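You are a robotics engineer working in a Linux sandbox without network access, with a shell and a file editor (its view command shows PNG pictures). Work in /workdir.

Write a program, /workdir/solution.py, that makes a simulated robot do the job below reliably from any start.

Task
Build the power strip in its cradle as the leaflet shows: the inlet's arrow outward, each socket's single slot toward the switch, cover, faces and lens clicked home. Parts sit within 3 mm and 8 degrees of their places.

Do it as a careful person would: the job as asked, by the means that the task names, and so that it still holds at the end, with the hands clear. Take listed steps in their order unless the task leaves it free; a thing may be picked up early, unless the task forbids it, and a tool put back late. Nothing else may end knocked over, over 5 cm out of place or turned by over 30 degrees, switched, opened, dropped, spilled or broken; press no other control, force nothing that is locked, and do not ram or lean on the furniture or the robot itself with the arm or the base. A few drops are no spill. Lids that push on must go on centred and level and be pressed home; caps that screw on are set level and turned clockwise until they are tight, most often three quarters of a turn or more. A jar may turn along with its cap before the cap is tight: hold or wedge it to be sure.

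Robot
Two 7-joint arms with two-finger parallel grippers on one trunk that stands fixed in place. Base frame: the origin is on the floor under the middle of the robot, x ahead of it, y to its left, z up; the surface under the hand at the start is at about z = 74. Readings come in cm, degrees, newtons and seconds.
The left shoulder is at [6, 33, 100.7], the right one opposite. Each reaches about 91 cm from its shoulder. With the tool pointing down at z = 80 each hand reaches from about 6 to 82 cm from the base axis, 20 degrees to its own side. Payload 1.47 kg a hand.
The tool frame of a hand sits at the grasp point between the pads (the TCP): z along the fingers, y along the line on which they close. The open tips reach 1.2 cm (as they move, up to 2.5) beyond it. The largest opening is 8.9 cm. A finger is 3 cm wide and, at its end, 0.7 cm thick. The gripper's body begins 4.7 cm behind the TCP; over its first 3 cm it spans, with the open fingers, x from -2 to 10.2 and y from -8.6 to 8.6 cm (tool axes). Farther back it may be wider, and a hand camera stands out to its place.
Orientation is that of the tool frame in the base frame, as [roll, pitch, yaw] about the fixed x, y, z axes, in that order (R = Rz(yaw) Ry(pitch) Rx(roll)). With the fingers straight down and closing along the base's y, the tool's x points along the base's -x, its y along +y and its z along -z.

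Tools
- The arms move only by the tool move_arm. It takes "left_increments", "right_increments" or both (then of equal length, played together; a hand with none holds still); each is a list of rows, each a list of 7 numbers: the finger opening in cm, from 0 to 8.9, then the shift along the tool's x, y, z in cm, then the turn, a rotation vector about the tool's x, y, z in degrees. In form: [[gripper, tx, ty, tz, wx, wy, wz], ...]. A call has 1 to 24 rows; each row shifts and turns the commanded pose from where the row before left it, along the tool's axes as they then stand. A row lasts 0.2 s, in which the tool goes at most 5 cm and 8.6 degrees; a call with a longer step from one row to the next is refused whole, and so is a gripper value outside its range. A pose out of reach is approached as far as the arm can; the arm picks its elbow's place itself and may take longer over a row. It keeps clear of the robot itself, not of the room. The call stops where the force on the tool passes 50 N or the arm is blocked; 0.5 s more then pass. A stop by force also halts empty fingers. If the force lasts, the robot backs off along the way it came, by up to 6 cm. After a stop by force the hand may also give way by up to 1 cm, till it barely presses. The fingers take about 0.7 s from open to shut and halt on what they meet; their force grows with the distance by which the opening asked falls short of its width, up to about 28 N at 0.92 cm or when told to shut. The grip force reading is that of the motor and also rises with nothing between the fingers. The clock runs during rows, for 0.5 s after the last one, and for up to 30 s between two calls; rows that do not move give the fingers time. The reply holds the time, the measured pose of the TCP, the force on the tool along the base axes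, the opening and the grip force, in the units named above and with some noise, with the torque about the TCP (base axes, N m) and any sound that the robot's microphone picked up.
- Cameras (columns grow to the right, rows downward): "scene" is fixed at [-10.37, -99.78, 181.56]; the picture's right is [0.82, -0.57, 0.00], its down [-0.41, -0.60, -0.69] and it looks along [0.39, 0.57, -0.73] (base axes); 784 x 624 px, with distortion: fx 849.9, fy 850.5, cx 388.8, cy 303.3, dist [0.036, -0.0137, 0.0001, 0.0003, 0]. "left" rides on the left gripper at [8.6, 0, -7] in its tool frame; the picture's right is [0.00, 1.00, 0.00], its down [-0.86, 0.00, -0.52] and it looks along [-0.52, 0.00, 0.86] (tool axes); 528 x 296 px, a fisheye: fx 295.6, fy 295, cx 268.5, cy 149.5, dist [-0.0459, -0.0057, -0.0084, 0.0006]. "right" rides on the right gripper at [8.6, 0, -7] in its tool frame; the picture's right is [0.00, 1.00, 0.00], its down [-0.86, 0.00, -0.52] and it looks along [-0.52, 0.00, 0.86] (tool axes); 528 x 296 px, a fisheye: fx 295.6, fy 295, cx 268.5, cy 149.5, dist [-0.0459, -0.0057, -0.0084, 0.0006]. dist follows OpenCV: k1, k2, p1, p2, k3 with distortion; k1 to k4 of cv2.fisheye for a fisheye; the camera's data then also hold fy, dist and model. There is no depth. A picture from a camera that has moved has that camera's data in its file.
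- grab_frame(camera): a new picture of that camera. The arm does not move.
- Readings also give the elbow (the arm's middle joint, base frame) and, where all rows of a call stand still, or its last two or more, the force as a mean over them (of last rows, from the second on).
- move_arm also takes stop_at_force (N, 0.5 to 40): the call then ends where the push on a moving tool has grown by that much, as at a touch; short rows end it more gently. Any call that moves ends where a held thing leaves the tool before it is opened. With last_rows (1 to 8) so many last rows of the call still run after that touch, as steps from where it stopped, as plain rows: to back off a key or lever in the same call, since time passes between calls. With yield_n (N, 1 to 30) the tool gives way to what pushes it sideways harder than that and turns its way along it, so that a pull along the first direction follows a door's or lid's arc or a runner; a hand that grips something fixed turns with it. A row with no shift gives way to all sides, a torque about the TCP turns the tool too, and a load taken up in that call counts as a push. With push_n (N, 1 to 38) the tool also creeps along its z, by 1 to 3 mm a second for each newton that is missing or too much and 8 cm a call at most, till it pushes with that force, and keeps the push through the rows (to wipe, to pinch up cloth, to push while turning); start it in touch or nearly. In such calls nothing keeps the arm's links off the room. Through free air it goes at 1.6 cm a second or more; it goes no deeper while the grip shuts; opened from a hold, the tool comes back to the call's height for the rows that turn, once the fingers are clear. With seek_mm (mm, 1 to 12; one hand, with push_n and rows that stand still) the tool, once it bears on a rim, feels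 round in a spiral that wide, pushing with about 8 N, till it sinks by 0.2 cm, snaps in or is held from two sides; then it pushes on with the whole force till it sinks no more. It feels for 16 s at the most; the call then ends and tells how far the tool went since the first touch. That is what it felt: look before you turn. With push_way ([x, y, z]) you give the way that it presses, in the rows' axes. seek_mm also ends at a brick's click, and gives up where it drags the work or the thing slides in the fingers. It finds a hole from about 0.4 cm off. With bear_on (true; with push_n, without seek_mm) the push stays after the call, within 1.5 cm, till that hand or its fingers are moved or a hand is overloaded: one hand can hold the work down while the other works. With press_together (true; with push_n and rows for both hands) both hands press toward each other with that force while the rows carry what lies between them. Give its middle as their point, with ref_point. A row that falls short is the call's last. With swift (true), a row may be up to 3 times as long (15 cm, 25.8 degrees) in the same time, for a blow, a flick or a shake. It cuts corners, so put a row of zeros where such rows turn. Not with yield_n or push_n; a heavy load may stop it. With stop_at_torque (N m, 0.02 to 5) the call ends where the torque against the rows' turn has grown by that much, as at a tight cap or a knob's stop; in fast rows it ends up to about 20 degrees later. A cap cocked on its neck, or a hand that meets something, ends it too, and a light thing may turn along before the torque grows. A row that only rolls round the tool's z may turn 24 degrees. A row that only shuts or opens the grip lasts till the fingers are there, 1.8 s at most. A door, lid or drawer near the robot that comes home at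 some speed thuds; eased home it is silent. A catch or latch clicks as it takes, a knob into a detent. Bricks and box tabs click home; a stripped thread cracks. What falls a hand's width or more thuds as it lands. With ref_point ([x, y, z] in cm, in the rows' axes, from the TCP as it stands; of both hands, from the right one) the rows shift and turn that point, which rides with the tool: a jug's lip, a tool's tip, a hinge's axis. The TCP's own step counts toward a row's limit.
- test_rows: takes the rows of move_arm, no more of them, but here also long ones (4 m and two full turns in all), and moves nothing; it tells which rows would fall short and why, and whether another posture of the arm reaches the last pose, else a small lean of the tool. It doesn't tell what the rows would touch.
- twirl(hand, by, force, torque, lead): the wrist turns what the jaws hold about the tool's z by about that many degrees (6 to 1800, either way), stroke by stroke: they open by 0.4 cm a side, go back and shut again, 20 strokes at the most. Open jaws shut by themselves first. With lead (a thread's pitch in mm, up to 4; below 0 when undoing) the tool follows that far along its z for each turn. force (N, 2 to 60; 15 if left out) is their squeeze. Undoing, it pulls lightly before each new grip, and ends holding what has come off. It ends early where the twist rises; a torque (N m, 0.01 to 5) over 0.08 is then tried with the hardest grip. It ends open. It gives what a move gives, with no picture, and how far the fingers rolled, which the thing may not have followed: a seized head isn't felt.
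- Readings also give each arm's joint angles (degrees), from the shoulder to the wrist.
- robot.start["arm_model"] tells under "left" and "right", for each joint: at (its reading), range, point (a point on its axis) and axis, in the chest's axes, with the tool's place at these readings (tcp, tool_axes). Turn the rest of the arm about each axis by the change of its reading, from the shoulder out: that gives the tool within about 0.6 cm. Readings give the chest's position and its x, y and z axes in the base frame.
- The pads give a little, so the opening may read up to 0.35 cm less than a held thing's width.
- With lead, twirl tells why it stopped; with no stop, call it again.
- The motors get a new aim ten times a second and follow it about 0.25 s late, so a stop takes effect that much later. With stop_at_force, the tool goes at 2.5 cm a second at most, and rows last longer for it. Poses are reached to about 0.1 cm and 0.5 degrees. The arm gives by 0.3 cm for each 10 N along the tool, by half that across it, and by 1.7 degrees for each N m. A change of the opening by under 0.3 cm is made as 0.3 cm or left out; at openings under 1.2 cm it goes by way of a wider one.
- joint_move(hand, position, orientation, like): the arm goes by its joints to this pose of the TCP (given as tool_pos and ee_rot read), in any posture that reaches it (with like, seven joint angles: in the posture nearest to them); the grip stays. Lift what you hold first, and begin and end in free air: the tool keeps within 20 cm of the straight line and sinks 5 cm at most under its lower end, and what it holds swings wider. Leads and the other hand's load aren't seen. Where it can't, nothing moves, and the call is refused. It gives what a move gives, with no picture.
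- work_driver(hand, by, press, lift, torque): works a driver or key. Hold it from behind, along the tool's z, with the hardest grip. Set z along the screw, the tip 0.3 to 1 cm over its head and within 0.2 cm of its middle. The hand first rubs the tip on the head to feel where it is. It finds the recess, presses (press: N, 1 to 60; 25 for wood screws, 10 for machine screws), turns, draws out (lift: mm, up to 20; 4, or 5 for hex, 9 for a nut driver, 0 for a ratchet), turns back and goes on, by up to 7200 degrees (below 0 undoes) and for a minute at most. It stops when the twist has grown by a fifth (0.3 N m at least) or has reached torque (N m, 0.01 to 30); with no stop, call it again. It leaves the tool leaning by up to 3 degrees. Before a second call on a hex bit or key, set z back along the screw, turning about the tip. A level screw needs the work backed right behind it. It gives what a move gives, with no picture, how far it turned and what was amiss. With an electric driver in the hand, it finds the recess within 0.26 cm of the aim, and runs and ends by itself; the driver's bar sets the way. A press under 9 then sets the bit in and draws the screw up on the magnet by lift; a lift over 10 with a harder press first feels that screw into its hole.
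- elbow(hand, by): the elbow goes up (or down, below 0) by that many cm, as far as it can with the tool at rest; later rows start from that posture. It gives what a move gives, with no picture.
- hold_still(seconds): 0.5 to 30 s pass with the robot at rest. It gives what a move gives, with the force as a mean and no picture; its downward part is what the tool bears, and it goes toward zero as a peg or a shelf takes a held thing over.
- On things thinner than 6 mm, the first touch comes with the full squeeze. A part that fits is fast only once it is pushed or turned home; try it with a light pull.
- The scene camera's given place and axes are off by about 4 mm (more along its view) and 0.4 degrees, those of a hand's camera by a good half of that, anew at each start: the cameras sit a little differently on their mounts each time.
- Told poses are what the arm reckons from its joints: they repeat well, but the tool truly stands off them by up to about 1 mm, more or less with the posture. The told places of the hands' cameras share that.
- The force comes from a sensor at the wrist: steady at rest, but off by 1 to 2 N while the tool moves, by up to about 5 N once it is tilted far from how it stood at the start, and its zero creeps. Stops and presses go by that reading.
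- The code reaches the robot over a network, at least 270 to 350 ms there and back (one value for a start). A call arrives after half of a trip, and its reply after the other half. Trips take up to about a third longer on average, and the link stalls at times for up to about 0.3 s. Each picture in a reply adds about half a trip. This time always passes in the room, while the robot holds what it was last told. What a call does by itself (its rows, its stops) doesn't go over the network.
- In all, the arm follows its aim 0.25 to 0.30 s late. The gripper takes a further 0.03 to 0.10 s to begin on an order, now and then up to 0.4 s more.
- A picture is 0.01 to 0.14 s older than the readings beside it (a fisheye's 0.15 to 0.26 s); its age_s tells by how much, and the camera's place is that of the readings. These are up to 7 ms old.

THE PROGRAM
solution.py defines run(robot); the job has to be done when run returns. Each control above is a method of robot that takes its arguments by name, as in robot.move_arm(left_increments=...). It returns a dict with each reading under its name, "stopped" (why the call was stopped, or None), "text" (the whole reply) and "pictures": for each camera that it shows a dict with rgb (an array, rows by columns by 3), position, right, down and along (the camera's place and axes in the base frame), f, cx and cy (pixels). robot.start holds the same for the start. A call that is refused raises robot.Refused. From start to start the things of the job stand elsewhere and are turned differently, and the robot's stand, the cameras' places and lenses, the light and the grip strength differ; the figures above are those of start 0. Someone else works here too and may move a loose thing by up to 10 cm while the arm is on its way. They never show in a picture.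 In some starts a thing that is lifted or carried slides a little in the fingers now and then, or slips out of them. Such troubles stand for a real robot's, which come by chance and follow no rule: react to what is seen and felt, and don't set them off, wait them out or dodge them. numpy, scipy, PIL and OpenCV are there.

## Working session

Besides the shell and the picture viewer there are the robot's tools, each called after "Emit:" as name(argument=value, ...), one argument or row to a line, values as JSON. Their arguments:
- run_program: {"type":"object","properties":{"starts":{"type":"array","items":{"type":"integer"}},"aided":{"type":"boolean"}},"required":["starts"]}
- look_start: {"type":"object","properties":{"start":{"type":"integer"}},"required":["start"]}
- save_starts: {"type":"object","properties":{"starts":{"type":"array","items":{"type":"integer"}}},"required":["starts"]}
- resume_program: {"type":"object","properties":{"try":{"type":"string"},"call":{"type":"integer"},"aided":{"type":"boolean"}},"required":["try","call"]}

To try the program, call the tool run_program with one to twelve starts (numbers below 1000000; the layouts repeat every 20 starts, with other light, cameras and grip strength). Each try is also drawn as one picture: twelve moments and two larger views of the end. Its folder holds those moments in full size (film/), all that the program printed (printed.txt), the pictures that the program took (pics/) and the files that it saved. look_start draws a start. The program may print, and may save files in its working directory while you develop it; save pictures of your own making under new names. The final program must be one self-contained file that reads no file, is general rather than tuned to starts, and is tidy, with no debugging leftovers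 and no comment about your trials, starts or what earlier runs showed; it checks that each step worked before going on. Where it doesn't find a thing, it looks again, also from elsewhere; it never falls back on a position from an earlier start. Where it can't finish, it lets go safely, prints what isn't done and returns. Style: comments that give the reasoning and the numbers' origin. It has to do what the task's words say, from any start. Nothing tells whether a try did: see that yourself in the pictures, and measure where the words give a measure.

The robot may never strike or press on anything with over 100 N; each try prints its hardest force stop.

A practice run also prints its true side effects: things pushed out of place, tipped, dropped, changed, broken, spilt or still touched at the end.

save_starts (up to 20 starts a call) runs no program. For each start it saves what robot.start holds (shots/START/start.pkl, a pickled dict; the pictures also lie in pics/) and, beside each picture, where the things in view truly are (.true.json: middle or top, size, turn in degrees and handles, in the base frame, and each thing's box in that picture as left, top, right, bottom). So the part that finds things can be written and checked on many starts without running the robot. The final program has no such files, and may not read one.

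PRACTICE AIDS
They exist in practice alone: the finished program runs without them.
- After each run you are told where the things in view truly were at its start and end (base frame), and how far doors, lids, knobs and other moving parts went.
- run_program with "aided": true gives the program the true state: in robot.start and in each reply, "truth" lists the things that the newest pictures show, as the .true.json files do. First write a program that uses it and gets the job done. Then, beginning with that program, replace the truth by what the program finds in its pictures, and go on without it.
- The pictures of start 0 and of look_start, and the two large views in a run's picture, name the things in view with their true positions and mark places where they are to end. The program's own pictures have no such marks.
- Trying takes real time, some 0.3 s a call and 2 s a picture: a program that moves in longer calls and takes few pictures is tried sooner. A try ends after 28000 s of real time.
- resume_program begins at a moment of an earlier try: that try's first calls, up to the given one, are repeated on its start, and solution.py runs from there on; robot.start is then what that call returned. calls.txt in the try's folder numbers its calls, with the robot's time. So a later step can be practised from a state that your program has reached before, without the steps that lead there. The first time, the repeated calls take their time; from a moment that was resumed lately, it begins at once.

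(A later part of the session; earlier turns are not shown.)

```bash
cd /workdir && cat src/e_arm.py src/f_bench.py
```

```text
# --------------------------------------------------------------------------------------------------
# The arms
# --------------------------------------------------------------------------------------------------

OPEN = 8.9


class Trouble(Exception):
    """A step did not work out; the text says how."""


class NoWay(Trouble):
    """A hand cannot get to where it was sent."""


class Slip(Trouble):
    def __init__(self, kind, where):
        super().__init__(f"the {kind.name} slipped out of the fingers")
        self.part, self.where = kind.part, where


class Kinematics:
    """One arm, from robot.start["arm_model"], used with its elbow straight up (third joint at 0)."""

    def __init__(self, start, hand):
        model = start["arm_model"][hand]
        chest = np.eye(4)
        chest[:3, :3] = np.array(start["chest axes"], float).T
        chest[:3, 3] = start["chest position"]
        self.at = np.array(model["at"], float)
        self.limits = np.array(model["range"], float)
        self.points = apply(chest, model["point"])
        self.axes = np.array(model["axis"], float) @ chest[:3, :3].T
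        self.axes /= norm(self.axes, axis=1, keepdims=True)
        self.tool = shift(*model["tcp"])
        self.tool[:3, :3] = Rotation.from_matrix(np.array(model["tool_axes"], float).T).as_matrix()
        self.tool = chest @ self.tool
        self.shoulder = self.points[0]

    def forward(self, q):
        """The tool's pose, and a point and the axis of each joint."""
        steps = Rotation.from_rotvec(self.axes * np.radians(q - self.at)[:, None]).as_matrix()
        T, points, axes = np.eye(4), np.zeros((7, 3)), np.zeros((7, 3))
        for i, step in enumerate(steps):
            points[i], axes[i] = apply(T, self.points[i]), T[:3, :3] @ self.axes[i]
            T[:3, 3] = points[i] - T[:3, :3] @ step @ self.points[i]
            T[:3, :3] = T[:3, :3] @ step
        return T @ self.tool, points, axes

    def azimuth(self, T):
        d = T[:3, 3] - self.shoulder
        return np.degrees(np.arctan2(d[1], d[0]))

    def solve(self, T):
        """Joint angles for the pose, or None (damped least squares from a half-bent arm)."""
        q = np.array([self.azimuth(T) * self.axes[0, 2], 0, 0, 100, 0, 80, 0.0])
        now, _, axes = self.forward(q)
        q[6] = wrap((heading(T) - heading(now)) * np.sign(axes[6, 2]))
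        for _ in range(20):
            now, points, axes = self.forward(q)
            error = np.r_[T[:3, 3] - now[:3, 3], 30 * cv2.Rodrigues(T[:3, :3] @ now[:3, :3].T)[0][:, 0]]
            if norm(error) < 0.05:
                return wrap(q)
            J = np.vstack([np.cross(axes, now[:3, 3] - points).T, 30 * axes.T])
            J[:, 2] = 0
            step = np.degrees(J.T @ np.linalg.solve(J @ J.T + 0.5 * np.eye(6), error))
            q += step * min(1.0, 25 / np.abs(step).max())
        return None

    def reaches(self, T, spare=1.0):
        """Whether all joints stay inside their range, with degrees to spare for a drifted elbow.

        The elbow is straight at 23 degrees, and the wrist would flip round where its bend passes 0. The
        robot halts a wrist that comes within some 9 cm of the line through its shoulders.
        """
        if abs(wrap(heading(T) - self.azimuth(T))) < 14 * spare:
            return False
        q, margins = self.solve(T), spare * np.array([10, 5, 0, 4, 10, 5, 17])
        if q is None or (q < self.limits[:, 0] + margins).any() or (q > self.limits[:, 1] - margins).any():
            return False
        ahead, aside, above = self.forward(q)[1][5] - self.shoulder * (1, 0, 1)
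        clear = ahead + np.clip(above - 12, 0, 5) > 11 + 3 * spare or abs(aside) > 52
        return clear and q[3] > 28 + 12 * spare and q[5] > 4 + 6 * spare


def reading_pose(reply, hand):
    T = shift(*reply[hand + "_tool_pos"])
    T[:3, :3] = Rotation.from_euler("xyz", reply[hand + "_ee_rot"], degrees=True).as_matrix()
    return T


def between(a, b, step=4.8):
    """Poses from a to b on a straight line, in steps that one row can take."""
    move, rotation = b[:3, 3] - a[:3, 3], untwist(inv(a) @ b)[3:]
    n = int(max(norm(move) / step, norm(rotation) / 8.2)) + 1
    return [shift(*(move * i / n)) @ a @ turn(*(rotation * i / n)) for i in range(1, n + 1)]


class Arm:
    def __init__(self, robot, hand):
        self.robot, self.hand = robot, hand
        self.side = 1 if hand == "left" else -1
        self.kinematics = Kinematics(robot.start, hand)
        self.lens = np.zeros(6)
        self.load = None  # (thing, its pose in the tool's frame) while the fingers hold it
        self.held_width = 0.0
        self.snapped = False  # whether a snap has been heard since the last grasp
        self.read(robot.start)
        self.aim, self.opening = self.pose, min(self.width, OPEN)
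        self.mount = inv(self.pose) @ told_pose(robot.start["pictures"][hand])

    def read(self, reply):
        self.reply, self.pose = reply, reading_pose(reply, self.hand)
        self.width = reply[self.hand + "_gripper_width"]
        self.force = np.array(reply[self.hand + "_wrist_force"], float)  #D
        self.snapped |= "snap" in str(reply.get("heard"))
        self.joints = np.array(reply[self.hand + "_joint angles"], float)

    def look(self):
        return View(self.robot.grab_frame(camera=self.hand)["pictures"][self.hand], self)

    def play(self, poses, **options):
        """Send the tool through the poses, one row each. Gives the reason if it was stopped."""
        steps = [untwist(inv(a) @ b) for a, b in zip([self.aim] + poses, poses)]
        for first in range(0, len(steps), 24):
            rows = [[float(v) for v in (self.opening, *step)] for step in steps[first:first + 24]]
            self.read(self.robot.move_arm(**{self.hand + "_increments": rows}, **options))
            self.aim = poses[first + len(rows) - 1]
            dbg_move(self, rows, options)  #D
            off = untwist(inv(self.pose) @ self.aim)
            stopped = self.reply["stopped"] or (norm(off[:3]) > 1.2 or norm(off[3:]) > 3) and "the arm fell short"
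            if stopped:
                break
        # Rows count from the commanded pose, which is not told. The arm leaves steps under 0.08 cm and
        # 0.5 degrees for later, so that much of the difference from the reading is still owed.
        if stopped and "stop_at_force" in options:
            self.aim = shift(z=self.pose[2, 3] - self.aim[2, 3]) @ self.aim
        elif stopped:
            self.aim = self.pose
        elif norm(steps[-1][:3]) > 0.1:
            self.aim = self.pose @ turn(*np.clip(off[3:], -0.4, 0.4))
        if self.load and (self.width < self.held_width - 0.25 or "left the tool" in str(stopped)):
            (thing, held), self.load, self.aim = self.load, None, self.pose
            raise Slip(thing.kind, (self.pose @ held)[:3, 3])
        return stopped

    def go(self, poses, **options):
        """The same where nothing should be in the way."""
        stopped = self.play(poses, **options)
        if stopped:
            raise Trouble(f"the {self.hand} hand was stopped: {stopped}")

    def rise(self, by):
        self.go(between(self.aim, shift(z=by) @ self.aim, 2.5))

    def grip(self, opening):
        self.opening = float(np.clip(opening, 0.0, OPEN))
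        self.play([self.aim])

    def sink(self, T, force, beyond=0.0, step=0.5):
        """Line up over T and go down to it, or beyond it, till the push has grown by force.

        Gives how far above T the tool is then.
        """
        over = shift(z=self.aim[2, 3] - T[2, 3] - 0.15) @ T
        self.play(between(self.aim, over) + between(over, shift(z=-beyond) @ T, step), stop_at_force=force)
        return self.pose[2, 3] - T[2, 3]

    def swing(self, T):
        """To the pose by the joints, which also puts the elbow back on top. For an empty hand, high up."""
        angles = Rotation.from_matrix(T[:3, :3]).as_euler("xyz", degrees=True)
        self.read(self.robot.joint_move(hand=self.hand, position=T[:3, 3].tolist(), orientation=angles.tolist(),
                                        like=self.kinematics.solve(T).tolist()))
        dbg("swing", self.hand, self.joints, self.reply["stopped"])  #D
        self.aim = self.pose

    def lift_elbow(self):
        """The elbow drifts sideways as the hand turns; on top it is clear of the table and the other arm."""
        if abs(self.joints[2]) > 35:
            self.read(self.robot.elbow(hand=self.hand, by=40.0))
            dbg("elbow", self.joints, (self.pose - self.aim)[:3, 3], self.reply["stopped"])  #D

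    def course(self, a, b):
        """Poses from a to b along a straight line, turning the way round that the last joint allows.

        That joint is at its stop where the camera faces the shoulder, so the hand's heading is counted
        from there, 0 to 360, and changes evenly.
        """
        azimuth = self.kinematics.azimuth
        round_a, round_b = ((heading(T) - azimuth(T)) % 360 for T in (a, b))
        path = []
        for t in np.linspace(0, 1, int(norm((b - a)[:3, 3]) / 4.5 + abs(round_b - round_a) / 30) + 2)[1:]:
            T = shift(*(a + (b - a) * t)[:3, 3])
            lean = lean_of(a) + (lean_of(b) - lean_of(a)) * t
            T = b if t == 1 else tool_pose(T[:3, 3], azimuth(T) + round_a + (round_b - round_a) * t, lean)
            path += between(path[-1] if path else a, T)
        return path


# --------------------------------------------------------------------------------------------------
# What is known of the table
# --------------------------------------------------------------------------------------------------

class Bench:
    CELL = 0.5
    SPOTS = np.dstack(np.meshgrid(np.arange(0, 125, CELL), np.arange(-100, 100, CELL), indexing="ij"))

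    def __init__(self, level):
        self.level = level
        self.things = []
        self.bare = np.zeros(self.SPOTS.shape[:2], bool)  # where the table top has been seen
        self.stands = []  # tall things that are not of the kit, as shapes in the base frame
        self.upset = None  # the kind of part that may lie toppled, since one has fallen or gone missing

    def all_of(self, kind):
        return [t for t in self.things if t.kind.part is kind]

    def loose(self, kind):
        return [t for t in self.all_of(kind) if t.loose]

    def note_table(self, view):
        top = TopView(view, self.level)
        uv = top.cast(np.insert(self.SPOTS, 2, self.level, axis=2)).astype(np.float32)
        self.bare |= cv2.remap(top.labels, uv, None, cv2.INTER_NEAREST) == TABLE

    def outline(self):
        """The corners of the table top, as cells of the map."""
        seen = cv2.morphologyEx(self.bare.astype(np.uint8), cv2.MORPH_OPEN, np.ones((5, 5)))
        if not seen.any():
            raise Trouble("the table was not seen")
        return cv2.convexHull(cv2.findNonZero(seen))[:, 0]

    def over_table(self, thing):
        """A small part may lie half on the table's rim; a long thing found there is the rim itself."""
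        row, column = (thing.middle[:2] - self.SPOTS[0, 0]) / self.CELL
        inward = cv2.pointPolygonTest(self.outline(), (column, row), True) * self.CELL
        return inward > (1.0 if thing.kind.length > 9 else -1.2)

    def top_view(self, view):
        columns, rows = self.outline().T
        return TopView(view, self.level, self.SPOTS[rows, columns])

    def note_all(self, views):
        """Start from a set of pictures. The table's outline comes first, since it tells what lies on it."""
        for view in views:
            self.note_table(view)
        for view in views:
            self.note(view)
        self.mark_stands()

    def note(self, view, afresh=None):
        """Bring the list of things up to date with a picture; afresh is one to be found anew in it."""
        self.note_table(view)
        top = self.top_view(view)
        doubted = []
        for thing in sorted(self.things, key=lambda t: t.loose):
            distance, long = norm(thing.middle - top.eye), thing.kind.length > 9
            if thing.loose and top.covers(thing):
                match = top.match(thing)
                if match.in_view > (0.3 if long else 0.9) and match.table > 0.45:
                    self.things.remove(thing)
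                    dbg("gone", thing.kind.name, thing.middle, match[:-1])  #D
                    continue
                if not long and match.in_view > 0.99 and distance < (9 if thing is afresh else 0.75) * thing.seen_from:
                    self.things.remove(thing)
                    doubted.append(thing)
                    continue
            top.take(thing)
        self.look_on_rest(top)
        # Long things take long to look for, so that is done only while one is missing.
        kinds = [k for k in (CRADLE, SHELL, COVER, RAIL) if len(self.all_of(k)) < k.count]
        kinds += [RACK] * (RAIL in kinds and not self.all_of(REST))
        for thing in top.find(kinds + list(SMALL_KINDS) + (self.upset.toppled if self.upset else [])):
            self.add(thing, top)
        for old in doubted:
            new = min(self.things, key=lambda t: norm(t.middle - old.middle), default=None)
            if new is None or norm(new.middle - old.middle) > 2:
                self.things.append(old)
            elif new.kind is old.kind and norm(new.middle - old.middle) < 0.6:
                new.might_be = old.might_be
        dbg_view("note", view, self.things)  #D

    def look_on_rest(self, top):
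        """For rails in the rest's two slots, where they begin, and where one that slips may drop back."""
        for rest, T in itertools.product(self.all_of(REST), ON_REST):
            rail = Thing(RAIL, rest.pose @ T, norm(rest.middle - top.eye))
            if len(self.all_of(RAIL)) < RAIL.count and top.covers(rail):
                rail = fit_thing(rail, top.view)
                match = top.match(rail)
                if (match.in_view > 0.7 and match.table < 0.2 and shows(top.view, rail)
                        and all(norm(rail.middle - t.middle) > 3 for t in self.all_of(RAIL))):
                    self.things.append(rail)
                    top.take(rail)

    def add(self, thing, top):
        """Enter a find. Pieces of a long thing, or its shadow, may pass for a small part that cuts into it."""
        clash = [t for t in self.things if gap(t.kind.shape, t.pose, thing.kind.shape, thing.pose) < -0.15]
        if thing.kind.length > 9:
            self.things = [t for t in self.things if t not in clash or t.kind.length > 9 or not t.loose]
        elif any(t.kind.length > 9 for t in clash):
            return
        if thing.kind is RACK:
            self.things.append(Thing(REST, thing.pose, thing.seen_from))
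            self.look_on_rest(top)
        elif self.over_table(thing) and all(norm(thing.middle - t.middle) > 1.2 for t in self.things):
            if self.upset and self.upset.toppled and self.upset.telltale & thing.kind.telltale:
                thing.might_be = self.upset
            self.things.append(thing)

    def identify(self, thing, views):
        """Put in the thing's place what pictures from all round show it to be, if anything."""
        self.things.remove(thing)
        top = self.top_view(views[0])
        for other in self.things:
            top.take(other)
        kinds = [k for k in [*SMALL_KINDS, RAIL, *thing.might_be.toppled]
                 if k.telltale & thing.might_be.telltale and (k.length > 9) == (thing.kind.length > 9)]
        guesses = [Thing(k, top.best_match(k, top.cast(thing.middle)).thing.pose) for k in kinds]
        guesses += [Thing(k, thing.pose) for k in dict.fromkeys(kinds + [thing.kind])]  # a sheen may spoil the colours
        best = sharpened(guesses, [view.behind(self.things) for view in views])
        for v in views: dbg_view("identify", v, [best])  #D
        if shows(views[0].behind(self.things), best):
            self.things.append(best)

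    def mark_stands(self):
        """Any large piece of the table that nothing of the kit accounts for is taken for the leaflet's stand.

        It gets the stand's 35 cm of height, and leans away from the robot by 14 degrees (the stand's is 17).
        """
        unknown = np.zeros(self.bare.shape, np.uint8)
        cv2.fillConvexPoly(unknown, self.outline(), 1)
        unknown[self.bare | grown(self.footprints(), 2)] = 0
        count, number = cv2.connectedComponents(cv2.morphologyEx(unknown, cv2.MORPH_OPEN, np.ones((15, 15))))
        self.stands = []
        for n in range(1, count):
            foot = self.SPOTS[number == n]
            hull = ConvexHull(foot)
            lengths = norm(np.diff(foot[hull.simplices], axis=1)[:, 0], axis=1)
            front = hull.equations[np.argmax(-lengths * hull.equations[:, 0])]
            foot = foot[hull.vertices]
            depth = -(foot @ front[:2] + front[2])
            crest = foot - np.maximum(35 * np.tan(np.radians(14)) - depth, 0)[:, None] * front[:2]
            solid = np.vstack([np.insert(foot, 2, self.level, axis=1), np.insert(crest, 2, self.level + 35, axis=1)])
            self.stands.append(Shape([solid], step=1.0))
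            dbg("stand", foot.tolist(), front)  #D

    def cells(self, points):
        return ((points[..., :2] - self.SPOTS[0, 0]) / self.CELL).round().astype(np.int32)

    def at(self, chart, points):
        """The values of a map under the points; those beyond it get its border's."""
        return chart[tuple(np.clip(self.cells(points), 0, np.array(chart.shape) - 1).T)]

    def footprints(self):
        covered = np.zeros(self.bare.shape, np.uint8)
        for thing in self.things:
            foot = self.cells(apply(thing.pose, np.vstack(thing.kind.shape.solids)))
            cv2.fillConvexPoly(covered, cv2.convexHull(foot[:, ::-1].copy()), 1)
        return covered > 0

    def table(self):
        """The map of bare table, without the specks in it."""
        return cv2.morphologyEx(self.bare.astype(np.uint8), cv2.MORPH_CLOSE, np.ones((3, 3)))

    def spaces(self):
        """The map of how far the nearest thing is, or the table's edge."""
        return cv2.distanceTransform(self.table() * ~self.footprints(), cv2.DIST_L2, 3) * self.CELL

    def clear_for(self, kind, pose, but=None):
        """Whether such a thing would lie wholly on bare table there, 2 cm from all else."""
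        return self.at(self.table(), apply(pose, kind.shape.points)).all() and self.room(kind.shape, pose, [but]) >= 2.0

    def room_to_stands(self, shape, pose):
        return min([2.0] + [gap(stand, np.eye(4), shape, pose) for stand in self.stands])

    def room(self, shape, pose, skip=()):
        """How far a shape at that pose is from the nearest thing, up to 2 cm."""
        points = apply(pose, shape.points)
        low = points[points[:, 2] < self.level + 8]  # nothing of the kit stands higher
        near = [t for t in self.things if t not in skip
                and norm(low - t.middle, axis=1).min(initial=99) < 0.75 * t.kind.length + 2]
        return min([self.room_to_stands(shape, pose)] + [gap(t.kind.shape, t.pose, shape, pose) for t in near])
```

```bash
cd /workdir && cat src/g_hands.py src/h_plan.py
```

```text
# --------------------------------------------------------------------------------------------------
# Moving the hands about over the table, and taking stock of it
# --------------------------------------------------------------------------------------------------

TOUCH = 6.0  # newtons; the force reading is off by up to 2 while the tool moves
CLEAR = 7.0  # travelling height of the lowest point; the switch in the strip stands 5.5 cm high
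DOWN = 31.0  # the lean at which a hand's camera looks straight down


class Hands:
    def __init__(self, robot):
        self.arms = [Arm(robot, "right"), Arm(robot, "left")]
        self.bench = Bench(74.0)  # the task's rough height, until a touch has measured it
        self.working = None  # the arm that is over the table; the other one waits at its side
        self.last_seen = {}  # for each kind of part, where to look first if one goes missing

    def bodies(self, arm, T):
        """The hand and what it holds, as (shape, pose), with the tool at T."""
        load = [(arm.load[0].kind.shape, T @ arm.load[1])] if arm.load else []
        return [(hand_shape(round(arm.opening if not load else arm.width, 1)), T)] + load

    def raised(self, arm, T, height=CLEAR):
        lowest = min(apply(pose, shape.points)[:, 2].min() for shape, pose in self.bodies(arm, T))
        return shift(z=max(0.0, self.bench.level + height - lowest)) @ T

    def route(self, arm, start, end):
        """A way between two raised poses, or None.

        At either end the hand may move off to one side, and comes upright if it goes far. That gets it
        round the leaflet and the arm's own limits, and keeps a load over bare table rather than over the
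        open strip and the other parts.
        """

        def room(T):
            return min(self.bench.room_to_stands(*body) for body in self.bodies(arm, T))

        def exits(T):
            steps = [apply(turn(z=way), (by, 0, 0)) for by in (7, 12, 20, 30) for way in range(0, 360, 45)]
            return [T] + [self.raised(arm, tool_pose(T[:3, 3] + d, heading(T), lean_of(T) * (norm(d) < 15))) for d in steps]

        @functools.lru_cache(None)
        def leg(i, j):
            """The poses from one stop to another, or None if the hand cannot go that way."""
            if i == j:
                return []
            if not all(arm.kinematics.reaches(stops[k]) for k in (i, j) if k not in (0, last)):
                return None
            path = arm.course(stops[i], stops[j])
            free = all(room(T) > need for T in path) and all(arm.kinematics.reaches(T, 0.3) for T in path[1::2])
            return path if free else None

        @functools.lru_cache(None)
        def cost(i, j):
            line = np.linspace(stops[i][:2, 3], stops[j][:2, 3], 25)
            crowded = np.clip(2 - self.bench.at(spaces, line) / 3, 0, 1).mean()  # within 3 to 6 cm of something
            return (2 + norm(line[-1] - line[0]) * (1 + 4 * crowded * bool(arm.load))) * (i != j)

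        need, spaces = min(1.5, room(start) - 0.15, room(end) - 0.15), self.bench.spaces()
        stops = exits(start) + exits(end)
        last = len(stops) // 2
        ways = [((0, i), (i, j), (j, last)) for i in range(last) for j in range(last, 2 * last)]
        for way in sorted(ways, key=lambda way: sum(cost(*pair) for pair in way)):
            if all(leg(*way[k]) is not None for k in (0, 2, 1)):
                return sum((leg(*pair) for pair in way), [])
            if leg.cache_info().currsize > 250:
                break
        return None

    def travel(self, arm, T):
        """Straight up, then across to over T. One arm at a time works over the table."""
        if self.working not in (None, arm):
            self.park()
        self.working = arm
        start = self.raised(arm, arm.aim)
        if start[2, 3] > arm.aim[2, 3] + 0.3:
            arm.go(between(arm.aim, start, 2.5))
        path = self.route(arm, arm.aim, self.raised(arm, T))
        if path is None:
            raise NoWay(f"there is no free way for the {arm.hand} hand")
        start = arm.aim
        stopped = arm.play(path)
        arm.lift_elbow()
        if stopped:
            arm.go(arm.course(arm.aim, start))
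            raise Trouble(f"the {arm.hand} hand was stopped: {stopped}")

    def waiting_pose(self, arm):
        spot = arm.kinematics.shoulder + (27, 17 * arm.side, 0)
        return tool_pose((spot[0], spot[1], self.bench.level + 32), arm.kinematics.azimuth(shift(*spot)) + 180)

    def park(self):
        if self.working:
            self.travel(self.working, self.waiting_pose(self.working))
        self.working = None

    def look_from(self, arm, T):
        self.travel(arm, T)
        if arm.aim[2, 3] > T[2, 3] + 0.5 and arm.sink(T, TOUCH) > 0.4:
            raise Trouble("the hand met something on its way down to look")
        return arm.look()

    def viewpoint(self, arm, point, distance, around, lean):
        """The tool's pose that has the point in the middle of the picture, or None if it cannot be there.

        around is the hand's heading, counted from where its camera is on the shoulder's side.
        """
        T = tool_pose((0, 0, 0), arm.kinematics.azimuth(shift(*point)) + around, lean)
        T = shift(*(point - apply(T @ arm.mount, (0, 0, distance)))) @ T
        free = self.bench.room(hand_shape(OPEN), T) > 1.5
        return T if free and arm.kinematics.reaches(T) and arm.kinematics.reaches(self.raised(arm, T)) else None

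    def survey(self):
        """Pictures straight down from 48 cm, where the fingertips pass over anything up to 35 cm high."""
        views = []
        for arm in self.arms:
            arm.opening = OPEN
            arm.rise(max(0.0, self.bench.level + 38 - arm.pose[2, 3]))
        for arm in sorted(self.arms, key=lambda a: -a.side * a.pose[1, 3]):
            arm.swing(shift(z=6) @ self.waiting_pose(arm))
        for arm in self.arms[::-1]:
            # The fingers hide the near third of a picture, so one covers 32 cm along x and 80 along y.
            for x, y in ([(x, 27) for x in (27, 47, 67)] if arm.side > 0 else
                         [(x, -42) for x in (27, 47, 67)] + [(x, -10) for x in (67, 47, 27)]):
                point = np.array([x, y, self.bench.level])
                around = 180 - arm.kinematics.azimuth(shift(*point))
                T = self.viewpoint(arm, point, 48, around, DOWN if x > 30 else 15)
                if T is not None:
                    views.append(self.look_from(arm, T))
        self.bench.note_all(views)
        return views

    def look_at(self, point, distance, yaws, leans):
        """A picture with the point in its middle, by the nearer hand if it can; None if neither can."""
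        arms = sorted(self.arms, key=lambda a: norm(a.kinematics.shoulder - point) - 15 * (a is self.working))
        for arm, lean, yaw in itertools.product(arms, leans, yaws):
            T = self.viewpoint(arm, point, distance, yaw - arm.kinematics.azimuth(shift(*point)), lean)
            if T is not None:
                arm.opening = OPEN
                with contextlib.suppress(NoWay):
                    return self.look_from(arm, T)
        return None

    def resolve_doubts(self):
        """From one side a toppled part may be a plain box, so it is looked at over all four corners."""
        for thing in [t for t in self.bench.things if t.might_be]:
            yaws = sorted((heading(thing.pose) + np.array([45, 135, 225, 315])) % 360)
            views = [self.look_at(thing.middle, 16 + 8 * (thing.kind.length > 9), [yaw], (-10, 5, 20)) for yaw in yaws]
            if any(views):
                self.bench.identify(thing, list(filter(None, views)))
            thing.might_be, thing.seen_from = None, 0.0  # if out of reach, it is taken for what it seems

    def search(self, kind, near):
        """Look for one more thing of the kind from 30 cm, in ever wider rings round a place."""
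        known, self.bench.upset = len(self.bench.all_of(kind)), kind
        grid = [np.array([x, y]) for x in (32, 50, 68, 82) for y in range(-70, 71, 20)]
        spots = [near[:2] + step for step in ((0, 0), (-8, 0), (8, 0))]
        for spot in spots + sorted(grid, key=lambda spot: norm(spot - near[:2])):
            view = self.look_at(np.append(spot, self.bench.level), 30 + 8 * (kind.length > 9),
                                (180, 150, 210, 120, 240, 60, 300), (DOWN, 0, 55))
            if view:
                self.bench.note(view)
                self.resolve_doubts()
            if len(self.bench.all_of(kind)) > known:
                return
        raise Trouble(f"no {kind.name} was found")

    def touch_level(self, arm, cradle):
        """The table's height, from a touch of the shut fingertips on the cradle's plate."""
        spot = apply(cradle.pose, (-6, 0, PLATE + tip_reach(0)))
        T = tool_pose(spot, arm.kinematics.azimuth(shift(*spot)) + 180)
        arm.opening = 0.0
        self.travel(arm, T)
        arm.sink(shift(z=1.0) @ T, TOUCH)
        high = arm.sink(T, 3.0, beyond=1.0, step=0.1)
        dbg("level", arm.hand, high, arm.force)  #D
        arm.rise(3.0)
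        arm.opening = OPEN
        if abs(high) > 0.8:
            raise Trouble("the cradle's plate was not felt")
        return self.bench.level + high

    def calibrate(self, arm, cradle, views):
        """Find how the camera truly sits on the hand, from the cradle seen from several sides and heights."""
        views = [v for v in views if v.arm is arm]
        for end, rounds in ((-14, (90, 180, 270)), (14, (240, 120))):
            for around in rounds:
                T = self.viewpoint(arm, apply(cradle.pose, (end, 0, PLATE)), 15.5, around, 0)
                if T is not None:
                    with contextlib.suppress(NoWay):
                        views.append(self.look_from(arm, T))

        def placed(x):
            return cradle.moved([x[6], x[7], 0, 0, 0, x[8]])

        terms = [(v, CRADLE.shape, lambda x, told=v.told: inv(told @ twist(x[:6])) @ placed(x)) for v in views]
        x, fit = fit_edges(terms, [0.3] * 6 + [0.5, 0.5, 1.0])  # the task puts the mounting within 3 mm, 0.3 degrees
        arm.lens, cradle.pose = x[:6], placed(x)
        dbg("calibrated", arm.hand, x, fit, len(views), cradle.pose[:3, 3], heading(cradle.pose))  #D
        for v in views: dbg_view("cal", v, [cradle])  #D

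    def take_stock(self):
        """Find everything, then measure the table's height and the cameras, and go over the pictures again."""
        views = self.survey()
        if not self.bench.all_of(CRADLE):
            self.search(CRADLE, np.array([50.0, 0.0]))
        cradle = self.bench.all_of(CRADLE)[0]
        level = self.touch_level(self.arms[0], cradle)
        cradle.pose = shift(z=level - self.bench.level) @ cradle.pose
        for arm in self.arms[::-1]:
            self.calibrate(arm, cradle, views)
        self.bench = Bench(level)
        self.bench.things.append(cradle)
        self.bench.note_all(views)
        dbg_things(self.bench.things)  #D
        return cradle


# --------------------------------------------------------------------------------------------------
# Choosing a hand and a grasp
# --------------------------------------------------------------------------------------------------

# A way to end a move: with this grasp (the tool's pose in the part's frame) the part can be brought to goal.
Ending = collections.namedtuple("Ending", "cost arm grasp width goal action")
Plan = collections.namedtuple("Plan", Ending._fields + ("thing", "opening"))
RELEASE = 0.7  # how much the fingers open to let go
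STEEP = 63.0  # the most that the hand can lean with its tips on the table and its body clear of it
MIDDLE = np.array([45.0, 0.0])  # between the shoulders, where both hands reach well


def grasp_pose(kind, grip, flip, lean):
    """The tool's pose in the part's frame, with the part in the middle of the piece of pad that reaches it."""
    angle, width, height, along = grip
    side, tilt = (1 if lean >= 0 else -1), np.radians(max(abs(lean), 0.01))
    half = min(kind.shape.high[2] - height, 2.5) / 2
    middle = (min(half / np.tan(tilt), 3 / np.cos(tilt) - half * np.tan(tilt)) - half * np.tan(tilt)) / 2
    return (shift(along) @ turn(z=angle + flip) @ shift(side * middle, 0, height) @ turn(y=180 + lean)
            @ shift(1.5 * side, 0, -tip_reach(width)))


def lowest(shape, pose):
    return apply(pose, np.vstack(shape.solids))[:, 2].min()


class Planner(Hands):
    def __init__(self, robot):
        super().__init__(robot)
        self.tried = []  # the plans begun in the present step

    def shunned(self, alike):
        """The cost of trying yet again what has been tried twice."""
        return 2.0 * max(0, sum(map(alike, self.tried)) - 1)

    def shunned_grasp(self, arm, grasp):
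        return self.shunned(lambda old: old.arm is arm and np.allclose(old.grasp, grasp))

    def hand_room(self, arm, T, opening, thing=None):
        """The room round the hand at T and on its way down to there; below zero if it cannot be there."""
        if not (arm.kinematics.reaches(T) and arm.kinematics.reaches(shift(z=CLEAR) @ T)):
            return -1.0
        return self.bench.room(hand_shape(round(opening, 1)), T, [thing])

    def free_spots(self, near, kind):
        """Places on bare table, 4 cm apart, the nearest first."""
        spots = Bench.SPOTS[::8, ::8][self.bench.spaces()[::8, ::8] > 3.5 + (kind.length > 9)]
        return np.insert(spots[np.argsort(norm(spots - near[:2], axis=1))], 2, self.bench.level, axis=1)

    def insertions(self, kind, target):
        """The endings that put the part in its place."""
        found = []
        for lean, arm, (n, grip), flip in itertools.product((0, 8, -8, 16, -16), self.arms, enumerate(kind.grips), (0, 180)):
            grasp = grasp_pose(kind, grip, flip, lean)
            goals = [target @ turn(z=360 * i / kind.turns) for i in range(kind.turns)]
            goals = [g for g in goals if self.hand_room(arm, g @ grasp, grip[1] + RELEASE) > 0.03]
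            if goals:
                # The more the camera faces away from the shoulder, the freer the wrist.
                goal = max(goals, key=lambda g: abs(wrap(heading(g @ grasp) - arm.kinematics.azimuth(g))))
                cost = 0.2 * abs(lean) + 0.3 * n * (kind is not LENS) + 0.5 * (arm is not self.working)
                found.append(Ending(cost + self.shunned_grasp(arm, grasp), arm, grasp, grip[1], goal, "insert"))
        return found

    def tippings(self, kind):
        """The endings that turn a toppled part by a quarter toward its feet.

        It is taken with the hand leaning back, and set down with the hand leaning steeply forward. The
        pad's lower corner is put 0.25 cm short of the side that comes down, so that it stays off the
        table. A pad leaning back far would miss a small part, which therefore falls the last 14 degrees.
        """
        found = []
        for arm, (angle, width, height, _) in itertools.product(self.arms, kind.grips):
            length = kind.size[angle // 90 % 2]
            lean = -25 if length > 2.5 else -13
            corner = shift(length / 2 - 0.25, 0, min(height, 0.4) + 3 * np.sin(np.radians(-lean)))
            grasp = turn(z=angle) @ corner @ turn(y=180 + lean) @ shift(1.5, 0, -tip_reach(width))
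            for spot, around in itertools.product(self.free_spots(MIDDLE, kind)[:80], (90, 270, 120, 240)):
                goal = tool_pose((0, 0, 0), arm.kinematics.azimuth(shift(*spot)) + around, STEEP) @ inv(grasp)
                goal = shift(*spot - (*apply(goal, kind.middle)[:2], lowest(kind.shape, goal))) @ goal
                if self.hand_room(arm, goal @ grasp, width + RELEASE) > 1.0 and self.bench.clear_for(kind, goal):
                    found.append(Ending(0.0, arm, grasp, width, goal, "tip"))
                    break
        return found

    def taker(self, giver, rail, insertions):
        """How the other hand can take the rail out of the giver's fingers to its place, or None."""
        for ending in sorted(insertions, key=lambda e: e.cost):
            for pose in (rail, rail @ turn(z=180)):
                T = pose @ ending.grasp
                if (ending.arm is not giver.arm and self.hand_room(ending.arm, T, 2.2) > 1.0
                        and gap(hand_shape(2.2), T, hand_shape(giver.width), giver.goal @ giver.grasp) > 1.0):
                    return Plan(*ending, Thing(RAIL, pose), 2.2)
        return None

    def handovers(self, kind, insertions):
        """The endings for a rail that lies flat: no hand can both get it off the table and stand it up.

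        One hand takes it near an end and rolls over till it is on edge, with the wrist out to its own
        side, high enough for the hand's 8.6 cm of half width to clear the strip.
        """
        found = []
        for arm in self.arms:
            grasp = grasp_pose(kind, (0, kind.size[1], 0.1, 7.5 * arm.side), 90 + 90 * arm.side, 0)
            for spot in self.free_spots(MIDDLE, kind)[:40]:
                level = tool_pose(spot + (7.5, 0, 16), 180)
                rolled = [level @ turn(x=-arm.side * a) for a in (0, 40, 80, 90)]
                ending = Ending(0.0, arm, grasp, kind.size[1], rolled[-1] @ inv(grasp), "hand over")
                if (all(self.hand_room(arm, T, OPEN) > 1.5 for T in rolled[:-1])
                        and self.taker(ending, ending.goal @ kind.lie, insertions)):
                    found.append(ending)
                    break
        return found

    def pick_plan(self, thing, ending):
        """The ending with the way to take the thing up for it, or None."""
        for spare, cost in ((1.8, 0.0), (0.9, 1.0)):
            opening = ending.width + spare
            room = self.hand_room(ending.arm, thing.pose @ ending.grasp, opening, thing)
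            if room > 0.1:
                return Plan(ending.cost + cost + 4 * max(0.0, 0.6 - room), *ending[1:], thing, opening)
        return None

    def direct_plan(self, thing, endings, limit=np.inf):
        """The cheapest way to carry the thing straight to one of the endings, or None."""
        best = None
        for ending in sorted(endings, key=lambda e: e.cost):
            plan = ending.cost < limit and self.pick_plan(thing, ending)
            if plan and plan.cost < limit:
                best, limit = plan, plan.cost
        return best

    def any_picks(self, thing):
        """The six easiest ways to take the thing up at all.

        In a tight place a small one may be taken askew (it then turns between the pads), by one edge of
        the pads, or by its top.
        """
        kind, picks, small = thing.kind, [], thing.kind.length < 9
        ways = [(0.1 * abs(lean) + 0.15 * abs(skew) + 2 * abs(aside) + top, lean, skew, aside, top)
                for lean in (0, 10, -10, 20, -20, 30, -30, 40, 50) for skew in (0, 20, -20, 40, -40)[:1 + 4 * small]
                for aside in (0, 1, -1)[:1 + 2 * (small and abs(lean) < 20)] for top in (0, 1)[:1 + small]]
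        for cost, lean, skew, aside, top in sorted(ways):
            for arm, grip, flip in itertools.product(self.arms, kind.grips + kind.spare_grips, (0, 180)):
                angle, width, height, along = grip
                height = kind.size[2] - 0.75 if top else min(height, max(0.25, kind.size[2] - 2.0))
                grasp = grasp_pose(kind, (angle + skew, width, height, along), flip, lean)
                grasp = shift(*apply(turn(z=angle + skew), (aside, 0, 0))) @ grasp
                width = width * np.cos(np.radians(skew)) + kind.size[angle // 90 % 2] * abs(np.sin(np.radians(skew)))
                ending = Ending(cost + self.shunned_grasp(arm, grasp), arm, grasp, width, None, "set down")
                picks += filter(None, [self.pick_plan(thing, ending)])
            if sum(p.cost < cost + 3.5 for p in picks) > 3:
                break
        return sorted(picks, key=lambda p: p.cost)[:6]

    def relay_plan(self, thing, endings=None):
        """A way to set the thing down on a free place, or None; one from which it can go on to the endings, if given."""
        kind, picks = thing.kind, self.any_picks(thing)
        for spot in self.free_spots(MIDDLE, kind)[:(120 if endings is None else 40) * bool(picks and endings != [])]:
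            for pick, angle in itertools.product(picks, (0, 45, -45, 90, -90, 180)):
                swept = pick.arm.kinematics.azimuth(shift(*spot)) - pick.arm.kinematics.azimuth(thing.pose)
                goal = shift(*spot) @ turn(z=heading(thing.pose) + angle + swept * (kind.length < 9))
                if (self.bench.clear_for(kind, goal, thing)
                        and self.hand_room(pick.arm, goal @ pick.grasp, pick.width + RELEASE, thing) > 0.8):
                    was, thing.pose = thing.pose, goal
                    onward = endings is None or self.direct_plan(thing, endings, min(e.cost for e in endings) + 1.3)
                    thing.pose = was
                    if onward:
                        return pick._replace(goal=goal)
        return None

    def neighbours(self, thing):
        """The loose parts that leave a finger no room beside the thing, the nearest first."""
        gaps = {t: gap(t.kind.shape, t.pose, thing.kind.shape, thing.pose) for t in self.bench.things
                if t.loose and t.kind.grips and t is not thing}
        return sorted((t for t in gaps if gaps[t] < 2.0), key=gaps.get)

    def plan(self, part, insertions):
        """The next move toward getting one part of this kind into its place. Toppled ones come first."""
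        things = self.bench.loose(part)
        kind = next((t.kind for t in things if t.kind is not part), part)
        things = [t for t in things if t.kind is kind]
        endings = insertions if kind is part else self.handovers(kind, insertions) if part is RAIL else self.tippings(kind)
        direct = filter(None, (self.direct_plan(t, endings) for t in things))
        relays = filter(None, itertools.chain((self.relay_plan(t, endings) for t in things),
                                              (self.relay_plan(n) for t in things for n in self.neighbours(t))))
        plan = min(direct, key=lambda p: p.cost + self.shunned(lambda old: norm(old.thing.middle - p.thing.middle) < 2),
                   default=None) or next(relays, None)
        if plan is None:  # perhaps it was seen wrongly: it will be looked for anew
            self.bench.things = [t for t in self.bench.things if t not in things]
            self.last_seen[part] = things[0].middle
            raise Trouble(f"no hand can get at the {kind.name}")
        self.tried.append(plan)
        return plan
```

```bash
cd /workdir && cat src/i_job.py
```

```text
# --------------------------------------------------------------------------------------------------
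# The job
# --------------------------------------------------------------------------------------------------

# The leaflet's steps: what goes where, in the shell's frame.
STEPS = ([(SHELL, shift())]
         + [(RAIL, shift(RAIL_X, s * RAIL_Y, FLOOR)) for s in SIDES]
         + [(INLET, shift(INLET_X, 0, FLOOR)), (SWITCH, shift(SWITCH_X, 0, FLOOR)), (RESISTOR, shift(LAMP_X, 0, 1.15))]
         + [(BLOCK, shift(x, 0, FLOOR)) for x in SOCKETS[::-1]]
         + [(SHUTTER, shift(x, 0, FLOOR + 1.7)) for x in SOCKETS[::-1]]
         + [(COVER, shift(0, 0, RIM))]
         + [(FACE, shift(x, 0, RIM + LID - 0.7)) for x in SOCKETS]
         + [(LENS, shift(LAMP_X, 0, RIM + LID - 0.66))])
CLICKS = (COVER, FACE, LENS)
DROP_IN = (SHELL, RESISTOR)  # these have play in their seats; all others are push fits
FIRM = 33.0  # newtons; with the arm's lag the push peaks some 6 N higher, past the 35 N of the tightest fits
TRIES = 8  # for each step
# Where to try a part that misses its seat (tool's x and y). The pads centre it, so a miss is mostly along them.
NUDGES = 0.1 * np.array([(0, 0), (-1, 0), (1, 0), (0, 0), (0, 1), (0, -1), (-2, 0), (2, 0), (-1, 1), (-1, -1), (1, 1), (1, -1)])
SOFTNESS = 0.07  # cm that the arm stays behind its aim for each newton


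class Job(Planner):
    def __init__(self, robot):
        super().__init__(robot)
        self.refused = robot.Refused
        self.done = 0  # how many of the leaflet's steps
        self.strip = None  # the shell's frame: where it is to go, then where it is
        self.trims = {}  # for each hand and kind of part, the nudge with which the last one went in

    def look_closely(self, plan):
        """From over the thing. Gives it as now seen, or None if it no longer lies like that."""
        arm, old = plan.arm, plan.thing
        kind = old.kind
        self.last_seen[kind.part] = old.middle
        arm.opening = plan.opening
        view = self.look_from(arm, self.raised(arm, old.pose @ plan.grasp, CLEAR + 5 * (kind.length > 9)))
        self.bench.note(view, old)
        thing = min(self.bench.loose(kind.part), key=lambda t: norm(t.middle - old.middle), default=None)
        if thing is None or thing.kind is not kind or thing.might_be or norm(thing.middle - old.middle) > 2.5:
            return None
        thing.pose = fit_thing(thing, view, 0.4).pose
        dbg_view("close", view, [thing])  #D
        dbg("close", kind.name, thing.middle, heading(thing.pose), edge_support(view, thing).mean())  #D
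        if not shows_lengthwise(view, thing):
            self.bench.things.remove(thing)
            return None
        period = 360 / kind.turns  # of the ways round that look alike, the one it was planned with
        thing.pose = thing.pose @ turn(z=period * round(wrap(heading(old.pose) - heading(thing.pose)) / period))
        return thing if abs(wrap(heading(old.pose) - heading(thing.pose))) < 12 else None

    def grasp(self, plan):
        """Shut the fingers on the thing between them."""
        arm, thing = plan.arm, plan.thing
        least = min(plan.width, thing.kind.size[:2].min()) if plan.action == "set down" else plan.width
        arm.grip(least - 1.2)
        self.bench.things.remove(thing)
        width = arm.width
        if not least - 0.45 < width < plan.width + 0.25:
            arm.grip(max(plan.opening, width + RELEASE))
            raise Trouble(f"the fingers shut to {width:.1f} cm on the {thing.kind.name}")
        # The pads square the part up and centre it; along them it stays where it stood.
        x = untwist(inv(arm.pose) @ thing.pose @ plan.grasp)
        arm.load = thing, twist([x[0], 0, x[2], 0, x[4], 0]) @ inv(plan.grasp)
        arm.held_width, arm.snapped = min(width, least), False
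        dbg("held", arm.width, x)  #D

    def pick(self, plan):
        arm, thing = plan.arm, plan.thing
        T = thing.pose @ plan.grasp
        if norm((arm.aim - T)[:2, 3]) > 1.0 or norm(untwist(inv(arm.aim) @ T)[3:]) > 4:
            self.travel(arm, T)
        if arm.sink(T, TOUCH) > 0.3:
            raise Trouble(f"the fingers met something beside the {thing.kind.name}")
        view = arm.look()
        view.screens += [(hand_shape(round(giver.width, 1)), giver.pose) for giver in self.arms if giver.load]
        seen = fit_thing(thing, view, 0.2)
        dbg_view("bottom", view, [seen])  #D
        dbg("bottom", seen.middle - thing.middle, heading(seen.pose) - heading(thing.pose), edge_support(view, seen).mean())  #D
        if not shows(view, seen) or norm(seen.middle - thing.middle) > 0.8:
            raise Trouble(f"the {thing.kind.name} is not between the fingers")
        thing.pose = seen.pose
        T = thing.pose @ plan.grasp
        if norm((arm.pose - T)[:3, 3]) > 0.2:
            arm.go([shift(z=0.3) @ T, T])
        if thing.kind.size[2] < 0.6:  # so flat that the fingertips have to be on the table
            arm.sink(T, 3.0, beyond=0.4, step=0.1)
        self.grasp(plan)

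    def strip_offset(self, view):
        """How far the strip shows from where it is reckoned to be: the arm's own error, and the shell's play."""
        fixed = [t for t in self.bench.things if not t.loose]
        marks = [t for t in fixed if t.kind is not CRADLE]
        if sum(len(edge_support(view.behind(u for u in fixed if u is not t), t)) for t in marks) < 40:
            marks = fixed
        centre, back = shift(*view.tool[:3, 3]), inv(view.pose)

        def offset(x):
            return centre @ twist([x[0], x[1], 0, 0, 0, x[2]]) @ inv(centre)

        terms = [(view.behind(u for u in fixed if u is not t), t.kind.shape, lambda x, t=t: back @ offset(x) @ t.pose)
                 for t in marks]
        x, fit = fit_edges(terms, [0.1, 0.1, 0.2])
        dbg("strip", x, fit)  #D
        dbg_terms("strip", view, terms, x)  #D
        return offset(x)

    def sight_load(self, arm, view):
        """Bring up to date where the part is in the fingers. Gives whether it has stayed as it was taken.

        Sizes that are off by a hair make a small part seem nearer or farther, so only what it has moved
        across the line of sight counts.
        """
        thing, held = arm.load
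        middle, back = shift(*apply(held, thing.kind.middle) * (0, 0, 1)), inv(view.pose) @ view.tool
        sight = (middle - inv(back))[:3, 3] * (1, 0, 1)
        sight /= norm(sight)

        def moved(x):
            return middle @ twist(x[:6] + x[6] * np.r_[sight, 0, 0, 0]) @ inv(middle) @ held

        small = thing.kind.length < 9
        terms = [(view, thing.kind.shape, lambda x: back @ moved(x))]
        still, fit = fit_edges(terms, [0.06, 0.05, 0.02, 0.2, 0.3, 0.2, 0.15 if small else 0.02], search=False)
        slid, better = fit_edges(terms, [0.3, 0.05, 0.3, 0.2, 3.0, 0.2, 0.02])
        across = np.cross(sight, slid[:3])[1]
        dbg("load", still, fit, slid, better, "across", across)  #D
        dbg_terms("load", view, terms, slid if better > fit + 0.07 else still)  #D
        if max(fit, better) < 0.3:
            raise Trouble(f"the {thing.kind.name} does not sit right in the fingers")
        stayed = better < fit + 0.07 or (small and abs(across) < 0.08 and abs(slid[4]) < 3)
        arm.load = thing, moved((still if stayed else slid) * (1, 1, 1, 1, 1, 1, 0))
        return stayed

    def sight(self, arm, goal):
        """The tool's pose that brings the part to its goal in the strip.

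        One picture shows both the part in the fingers and the strip under it, so most errors cancel.
        """
        view = arm.look()
        self.sight_load(arm, view)
        thing, held = arm.load
        return self.strip_offset(view.behind([Thing(thing.kind, view.tool @ held)])) @ goal @ inv(held)

    def let_go(self, arm):
        arm.load = None
        arm.grip(arm.width + RELEASE)
        arm.rise(4.0)

    def press(self, arm, T, force=FIRM):
        """Push down toward T till the force is reached. Gives how far above T the tool is then."""
        return arm.sink(T, force, beyond=0.5 + force * SOFTNESS, step=0.16)

    def seat(self, arm, T):
        """Set the part down at T, and push it home if it needs that. Gives how far it is still up, 0 if it is in."""
        kind = arm.load[0].kind
        touched = high = arm.sink(T, TOUCH, beyond=0.8, step=0.3)
        dbg("touch", kind.name, (arm.pose - T)[:3, 3], untwist(arm.pose @ inv(T))[3:], arm.force)  #D
        if kind not in DROP_IN and touched < 1.2:
            T = shift(*(arm.pose - T)[:2, 3]) @ T  # the seat's bevel has led the hand to the middle
            if touched > 0.5:  # on the rim: a harder push would end in a blow when it slides in
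                high = self.press(arm, T, FIRM * 0.6)
            if high < 0.5 and not arm.snapped:
                high = self.press(arm, T, FIRM / 2 if kind is RAIL else FIRM)
            dbg("pressed", kind.name, (arm.pose - T)[:3, 3], untwist(arm.pose @ inv(T))[3:], arm.force)  #D
        return high * (not arm.snapped and high > (0.5 if touched - high > 0.2 or kind is RESISTOR else 0.25))

    def inspect(self, arm, thing):
        """The thing in the strip as a picture shows it, and how far its worst corner is from its place."""
        arm.grip(OPEN)
        view = arm.look()
        others = [t for t in self.bench.things if not t.loose]
        there = Thing(thing.kind, self.strip_offset(view.behind([thing])) @ thing.pose)
        view = view.behind(others)
        seen = fit_thing(there, view, 0.06, 0.25)
        if not shows_lengthwise(view, seen):
            seen = fit_thing(there, view, 0.4, 0.4)
        corners = np.vstack(thing.kind.shape.solids)
        off = norm(apply(seen.pose, corners) - apply(there.pose, corners), axis=1).max()
        dbg("after", untwist(inv(there.pose) @ seen.pose), off, edge_support(view, seen).mean())  #D
        dbg_view("after", view, [seen])  #D
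        return (seen, off) if shows_lengthwise(view, seen) else (None, np.inf)

    def press_top(self, arm, thing):
        """Push the part down with the shut fingertips, which stand over it. Gives how far it is still up."""
        arm.grip(0.0)
        top = thing.pose[2, 3] + thing.kind.shape.high[2]
        T = shift(z=top - lowest(hand_shape(0.0), arm.aim)) @ arm.aim
        high = arm.sink(T, TOUCH, beyond=0.5, step=0.3)
        if high < 1.0:
            high = self.press(arm, T)
        dbg("press_top", high, arm.snapped)  #D
        arm.rise(3.0)
        return high

    def insert(self, plan):
        arm, kind = plan.arm, plan.thing.kind
        hover = shift(z=2.0 + (kind is COVER))
        T = plan.goal @ inv(arm.load[1])
        self.travel(arm, T)
        if arm.sink(hover @ T, TOUCH) > 0.4:
            raise Trouble(f"the {kind.name} met something over its place")
        trim = self.trims.get((arm.hand, kind.name), np.zeros(2))
        for nudge in trim + NUDGES:
            T = self.sight(arm, plan.goal) @ shift(*nudge)
            if not self.seat(arm, T):
                dbg("seated", kind.name, arm.hand, untwist(shift(*nudge) @ inv(T) @ arm.pose), nudge, wrap(heading(T) - heading(self.strip)))  #D
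                self.trims[arm.hand, kind.name] = np.clip(nudge, -0.1, 0.1)
                break
            arm.go(between(arm.aim, hover @ T, 1.0))
        else:
            raise Trouble(f"the {kind.name} does not go into its place")
        self.let_go(arm)
        self.confirm(arm, Thing(kind, plan.goal))

    def confirm(self, arm, thing):
        """Check the part that the hand has just let go in its place, and press it again if in doubt."""
        kind = thing.kind
        seen, off = self.inspect(arm, thing)
        good = off < 0.35 and (arm.snapped or kind not in CLICKS)
        if not good and kind not in DROP_IN + (SWITCH,):  # a push on the switch's top would work its rocker
            good = abs(self.press_top(arm, thing)) < 0.25
        if not good:
            self.bench.things += [seen] * bool(seen)
            raise Trouble(f"the {kind.name} is not home")
        if kind is SHELL:
            thing.pose = self.strip = thing.pose @ twist(untwist(inv(thing.pose) @ seen.pose) * (1, 1, 0, 0, 0, 1))
        thing.loose = False
        self.bench.things.append(thing)

    def set_down(self, arm, goal):
        """Lower what the hand holds till it touches the table, and let go."""
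        kind = arm.load[0].kind
        T = goal @ inv(arm.load[1])
        self.travel(arm, T)
        high = arm.sink(T, TOUCH, beyond=1.5)
        dbg("set down", kind.name, high, arm.force)  #D
        dbg_view("setdown", arm.look(), [])  #D
        self.let_go(arm)
        self.last_seen[kind.part] = goal[:3, 3]

    def put_aside(self, arm):
        """Set what the hand holds on the nearest free place, with the hand turned as it is."""
        thing, held = arm.load
        for spot, angle in itertools.product(self.free_spots(arm.pose[:2, 3], thing.kind)[:150], (0, 45, -45, 90, -90)):
            goal = turn(z=angle) @ arm.pose @ held
            goal = shift(*spot - (*apply(goal, thing.kind.middle)[:2], lowest(thing.kind.shape, goal))) @ goal
            if self.bench.clear_for(thing.kind, goal) and self.hand_room(arm, goal @ inv(held), arm.width + RELEASE) > 1:
                return self.set_down(arm, goal)
        raise Trouble(f"there is no room to put the {thing.kind.name} down")

    def hand_over(self, plan, insertions):
        """Roll the flat rail on edge in the air and pass it to the other hand. Gives that hand's plan."""
        giver = plan.arm
        rolled = plan.goal @ plan.grasp
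        level = rolled @ turn(x=90 * giver.side)
        onward = self.taker(plan, plan.goal @ plan.thing.kind.lie, insertions)
        self.travel(giver, level)
        try:
            giver.go(between(giver.aim, rolled))
            onward.thing.pose = giver.pose @ giver.load[1] @ inv(plan.goal) @ onward.thing.pose
            self.working, onward.arm.opening = onward.arm, onward.opening
            self.travel(onward.arm, shift(z=CLEAR) @ onward.thing.pose @ onward.grasp)
            self.bench.things.append(onward.thing)
            self.pick(onward)
            giver.load = None
            giver.grip(giver.width + 1.5)
        finally:
            self.bench.things = [t for t in self.bench.things if t is not onward.thing]
            if onward.arm.load:  # draw the open fingers off the rail, till there is room to roll back
                away = shift(*-15 * rolled[:3, 2])
                giver.go(between(giver.aim, away @ rolled) + between(away @ rolled, away @ level))
                self.working = giver
                self.park()
                self.working = onward.arm
            else:
                if self.working is onward.arm:
                    self.park()
                self.working = giver
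                giver.go(between(giver.aim, level))
        return onward

    def fit_part(self, part, place):
        """One step of the leaflet, from wherever an earlier attempt has left off."""
        if self.working and self.working.load:
            self.put_aside(self.working)
        insertions = self.insertions(part, self.strip @ place)
        for _ in range(12):
            self.resolve_doubts()
            if len(self.bench.all_of(part)) < part.count:
                self.search(part, self.last_seen.get(part, self.strip[:3, 3]))
                continue
            plan = self.plan(part, insertions)
            dbg("PLAN", plan.thing.kind.name, plan.action, plan.arm.hand, plan.thing.middle, "yaw", heading(plan.thing.pose @ plan.grasp), "lean", lean_of(plan.grasp), plan.width, plan.opening, plan.goal[:3, 3])  #D
            thing = self.look_closely(plan)
            plan = thing and self.pick_plan(thing, Ending(*plan[:6]))
            if not plan:
                continue
            self.pick(plan)
            if plan.action in ("insert", "hand over"):
                return self.insert(plan if plan.action == "insert" else self.hand_over(plan, insertions))
            self.set_down(plan.arm, plan.goal)
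            if plan.action == "set down":
                self.bench.things.append(Thing(thing.kind, plan.goal, np.inf))  # to be found anew
        raise Trouble(f"the {part.name} could not be fitted")

    def attempt(self, action, *arguments):
        """Try again after a setback, up to TRIES times in all."""
        for left in range(TRIES)[::-1]:
            try:
                return action(*arguments)
            except (Trouble, self.refused) as trouble:
                dbg("TROUBLE", trouble)  #D
                if self.working: dbg_view("trouble", self.working.look(), [])  #D
                if not left:
                    raise Trouble(trouble) from None
                print(f"Trying again: {trouble}")
                if isinstance(trouble, Slip):
                    self.last_seen[trouble.part] = trouble.where
        return None

    def build(self):
        if self.strip is None:  #D
            self.strip = self.attempt(self.take_stock).pose @ shift(z=PLATE)  #D
        #F self.strip = self.attempt(self.take_stock).pose @ shift(z=PLATE)
        while self.done < len(STEPS):
            dbg_state(self)  #D
            if self.done >= DEV_STEPS: return  #D
            self.bench.upset, self.tried = None, []
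            self.attempt(self.fit_part, *STEPS[self.done])
            self.done += 1

    def withdraw(self):
        if self.working and self.working.load:
            self.put_aside(self.working)
        self.park()


def run(robot):
    job = Job(robot)
    for action in (job.build, lambda: job.attempt(job.withdraw)):
        try:
            action()
        except Trouble as trouble:
            print(f"Stopped: {trouble}")
    left = collections.Counter(kind.name for kind, _ in STEPS[job.done:])
    print("Not done: " + ", ".join(f"{name} ({n})" for name, n in left.items()) if left else "The strip is built.")
```

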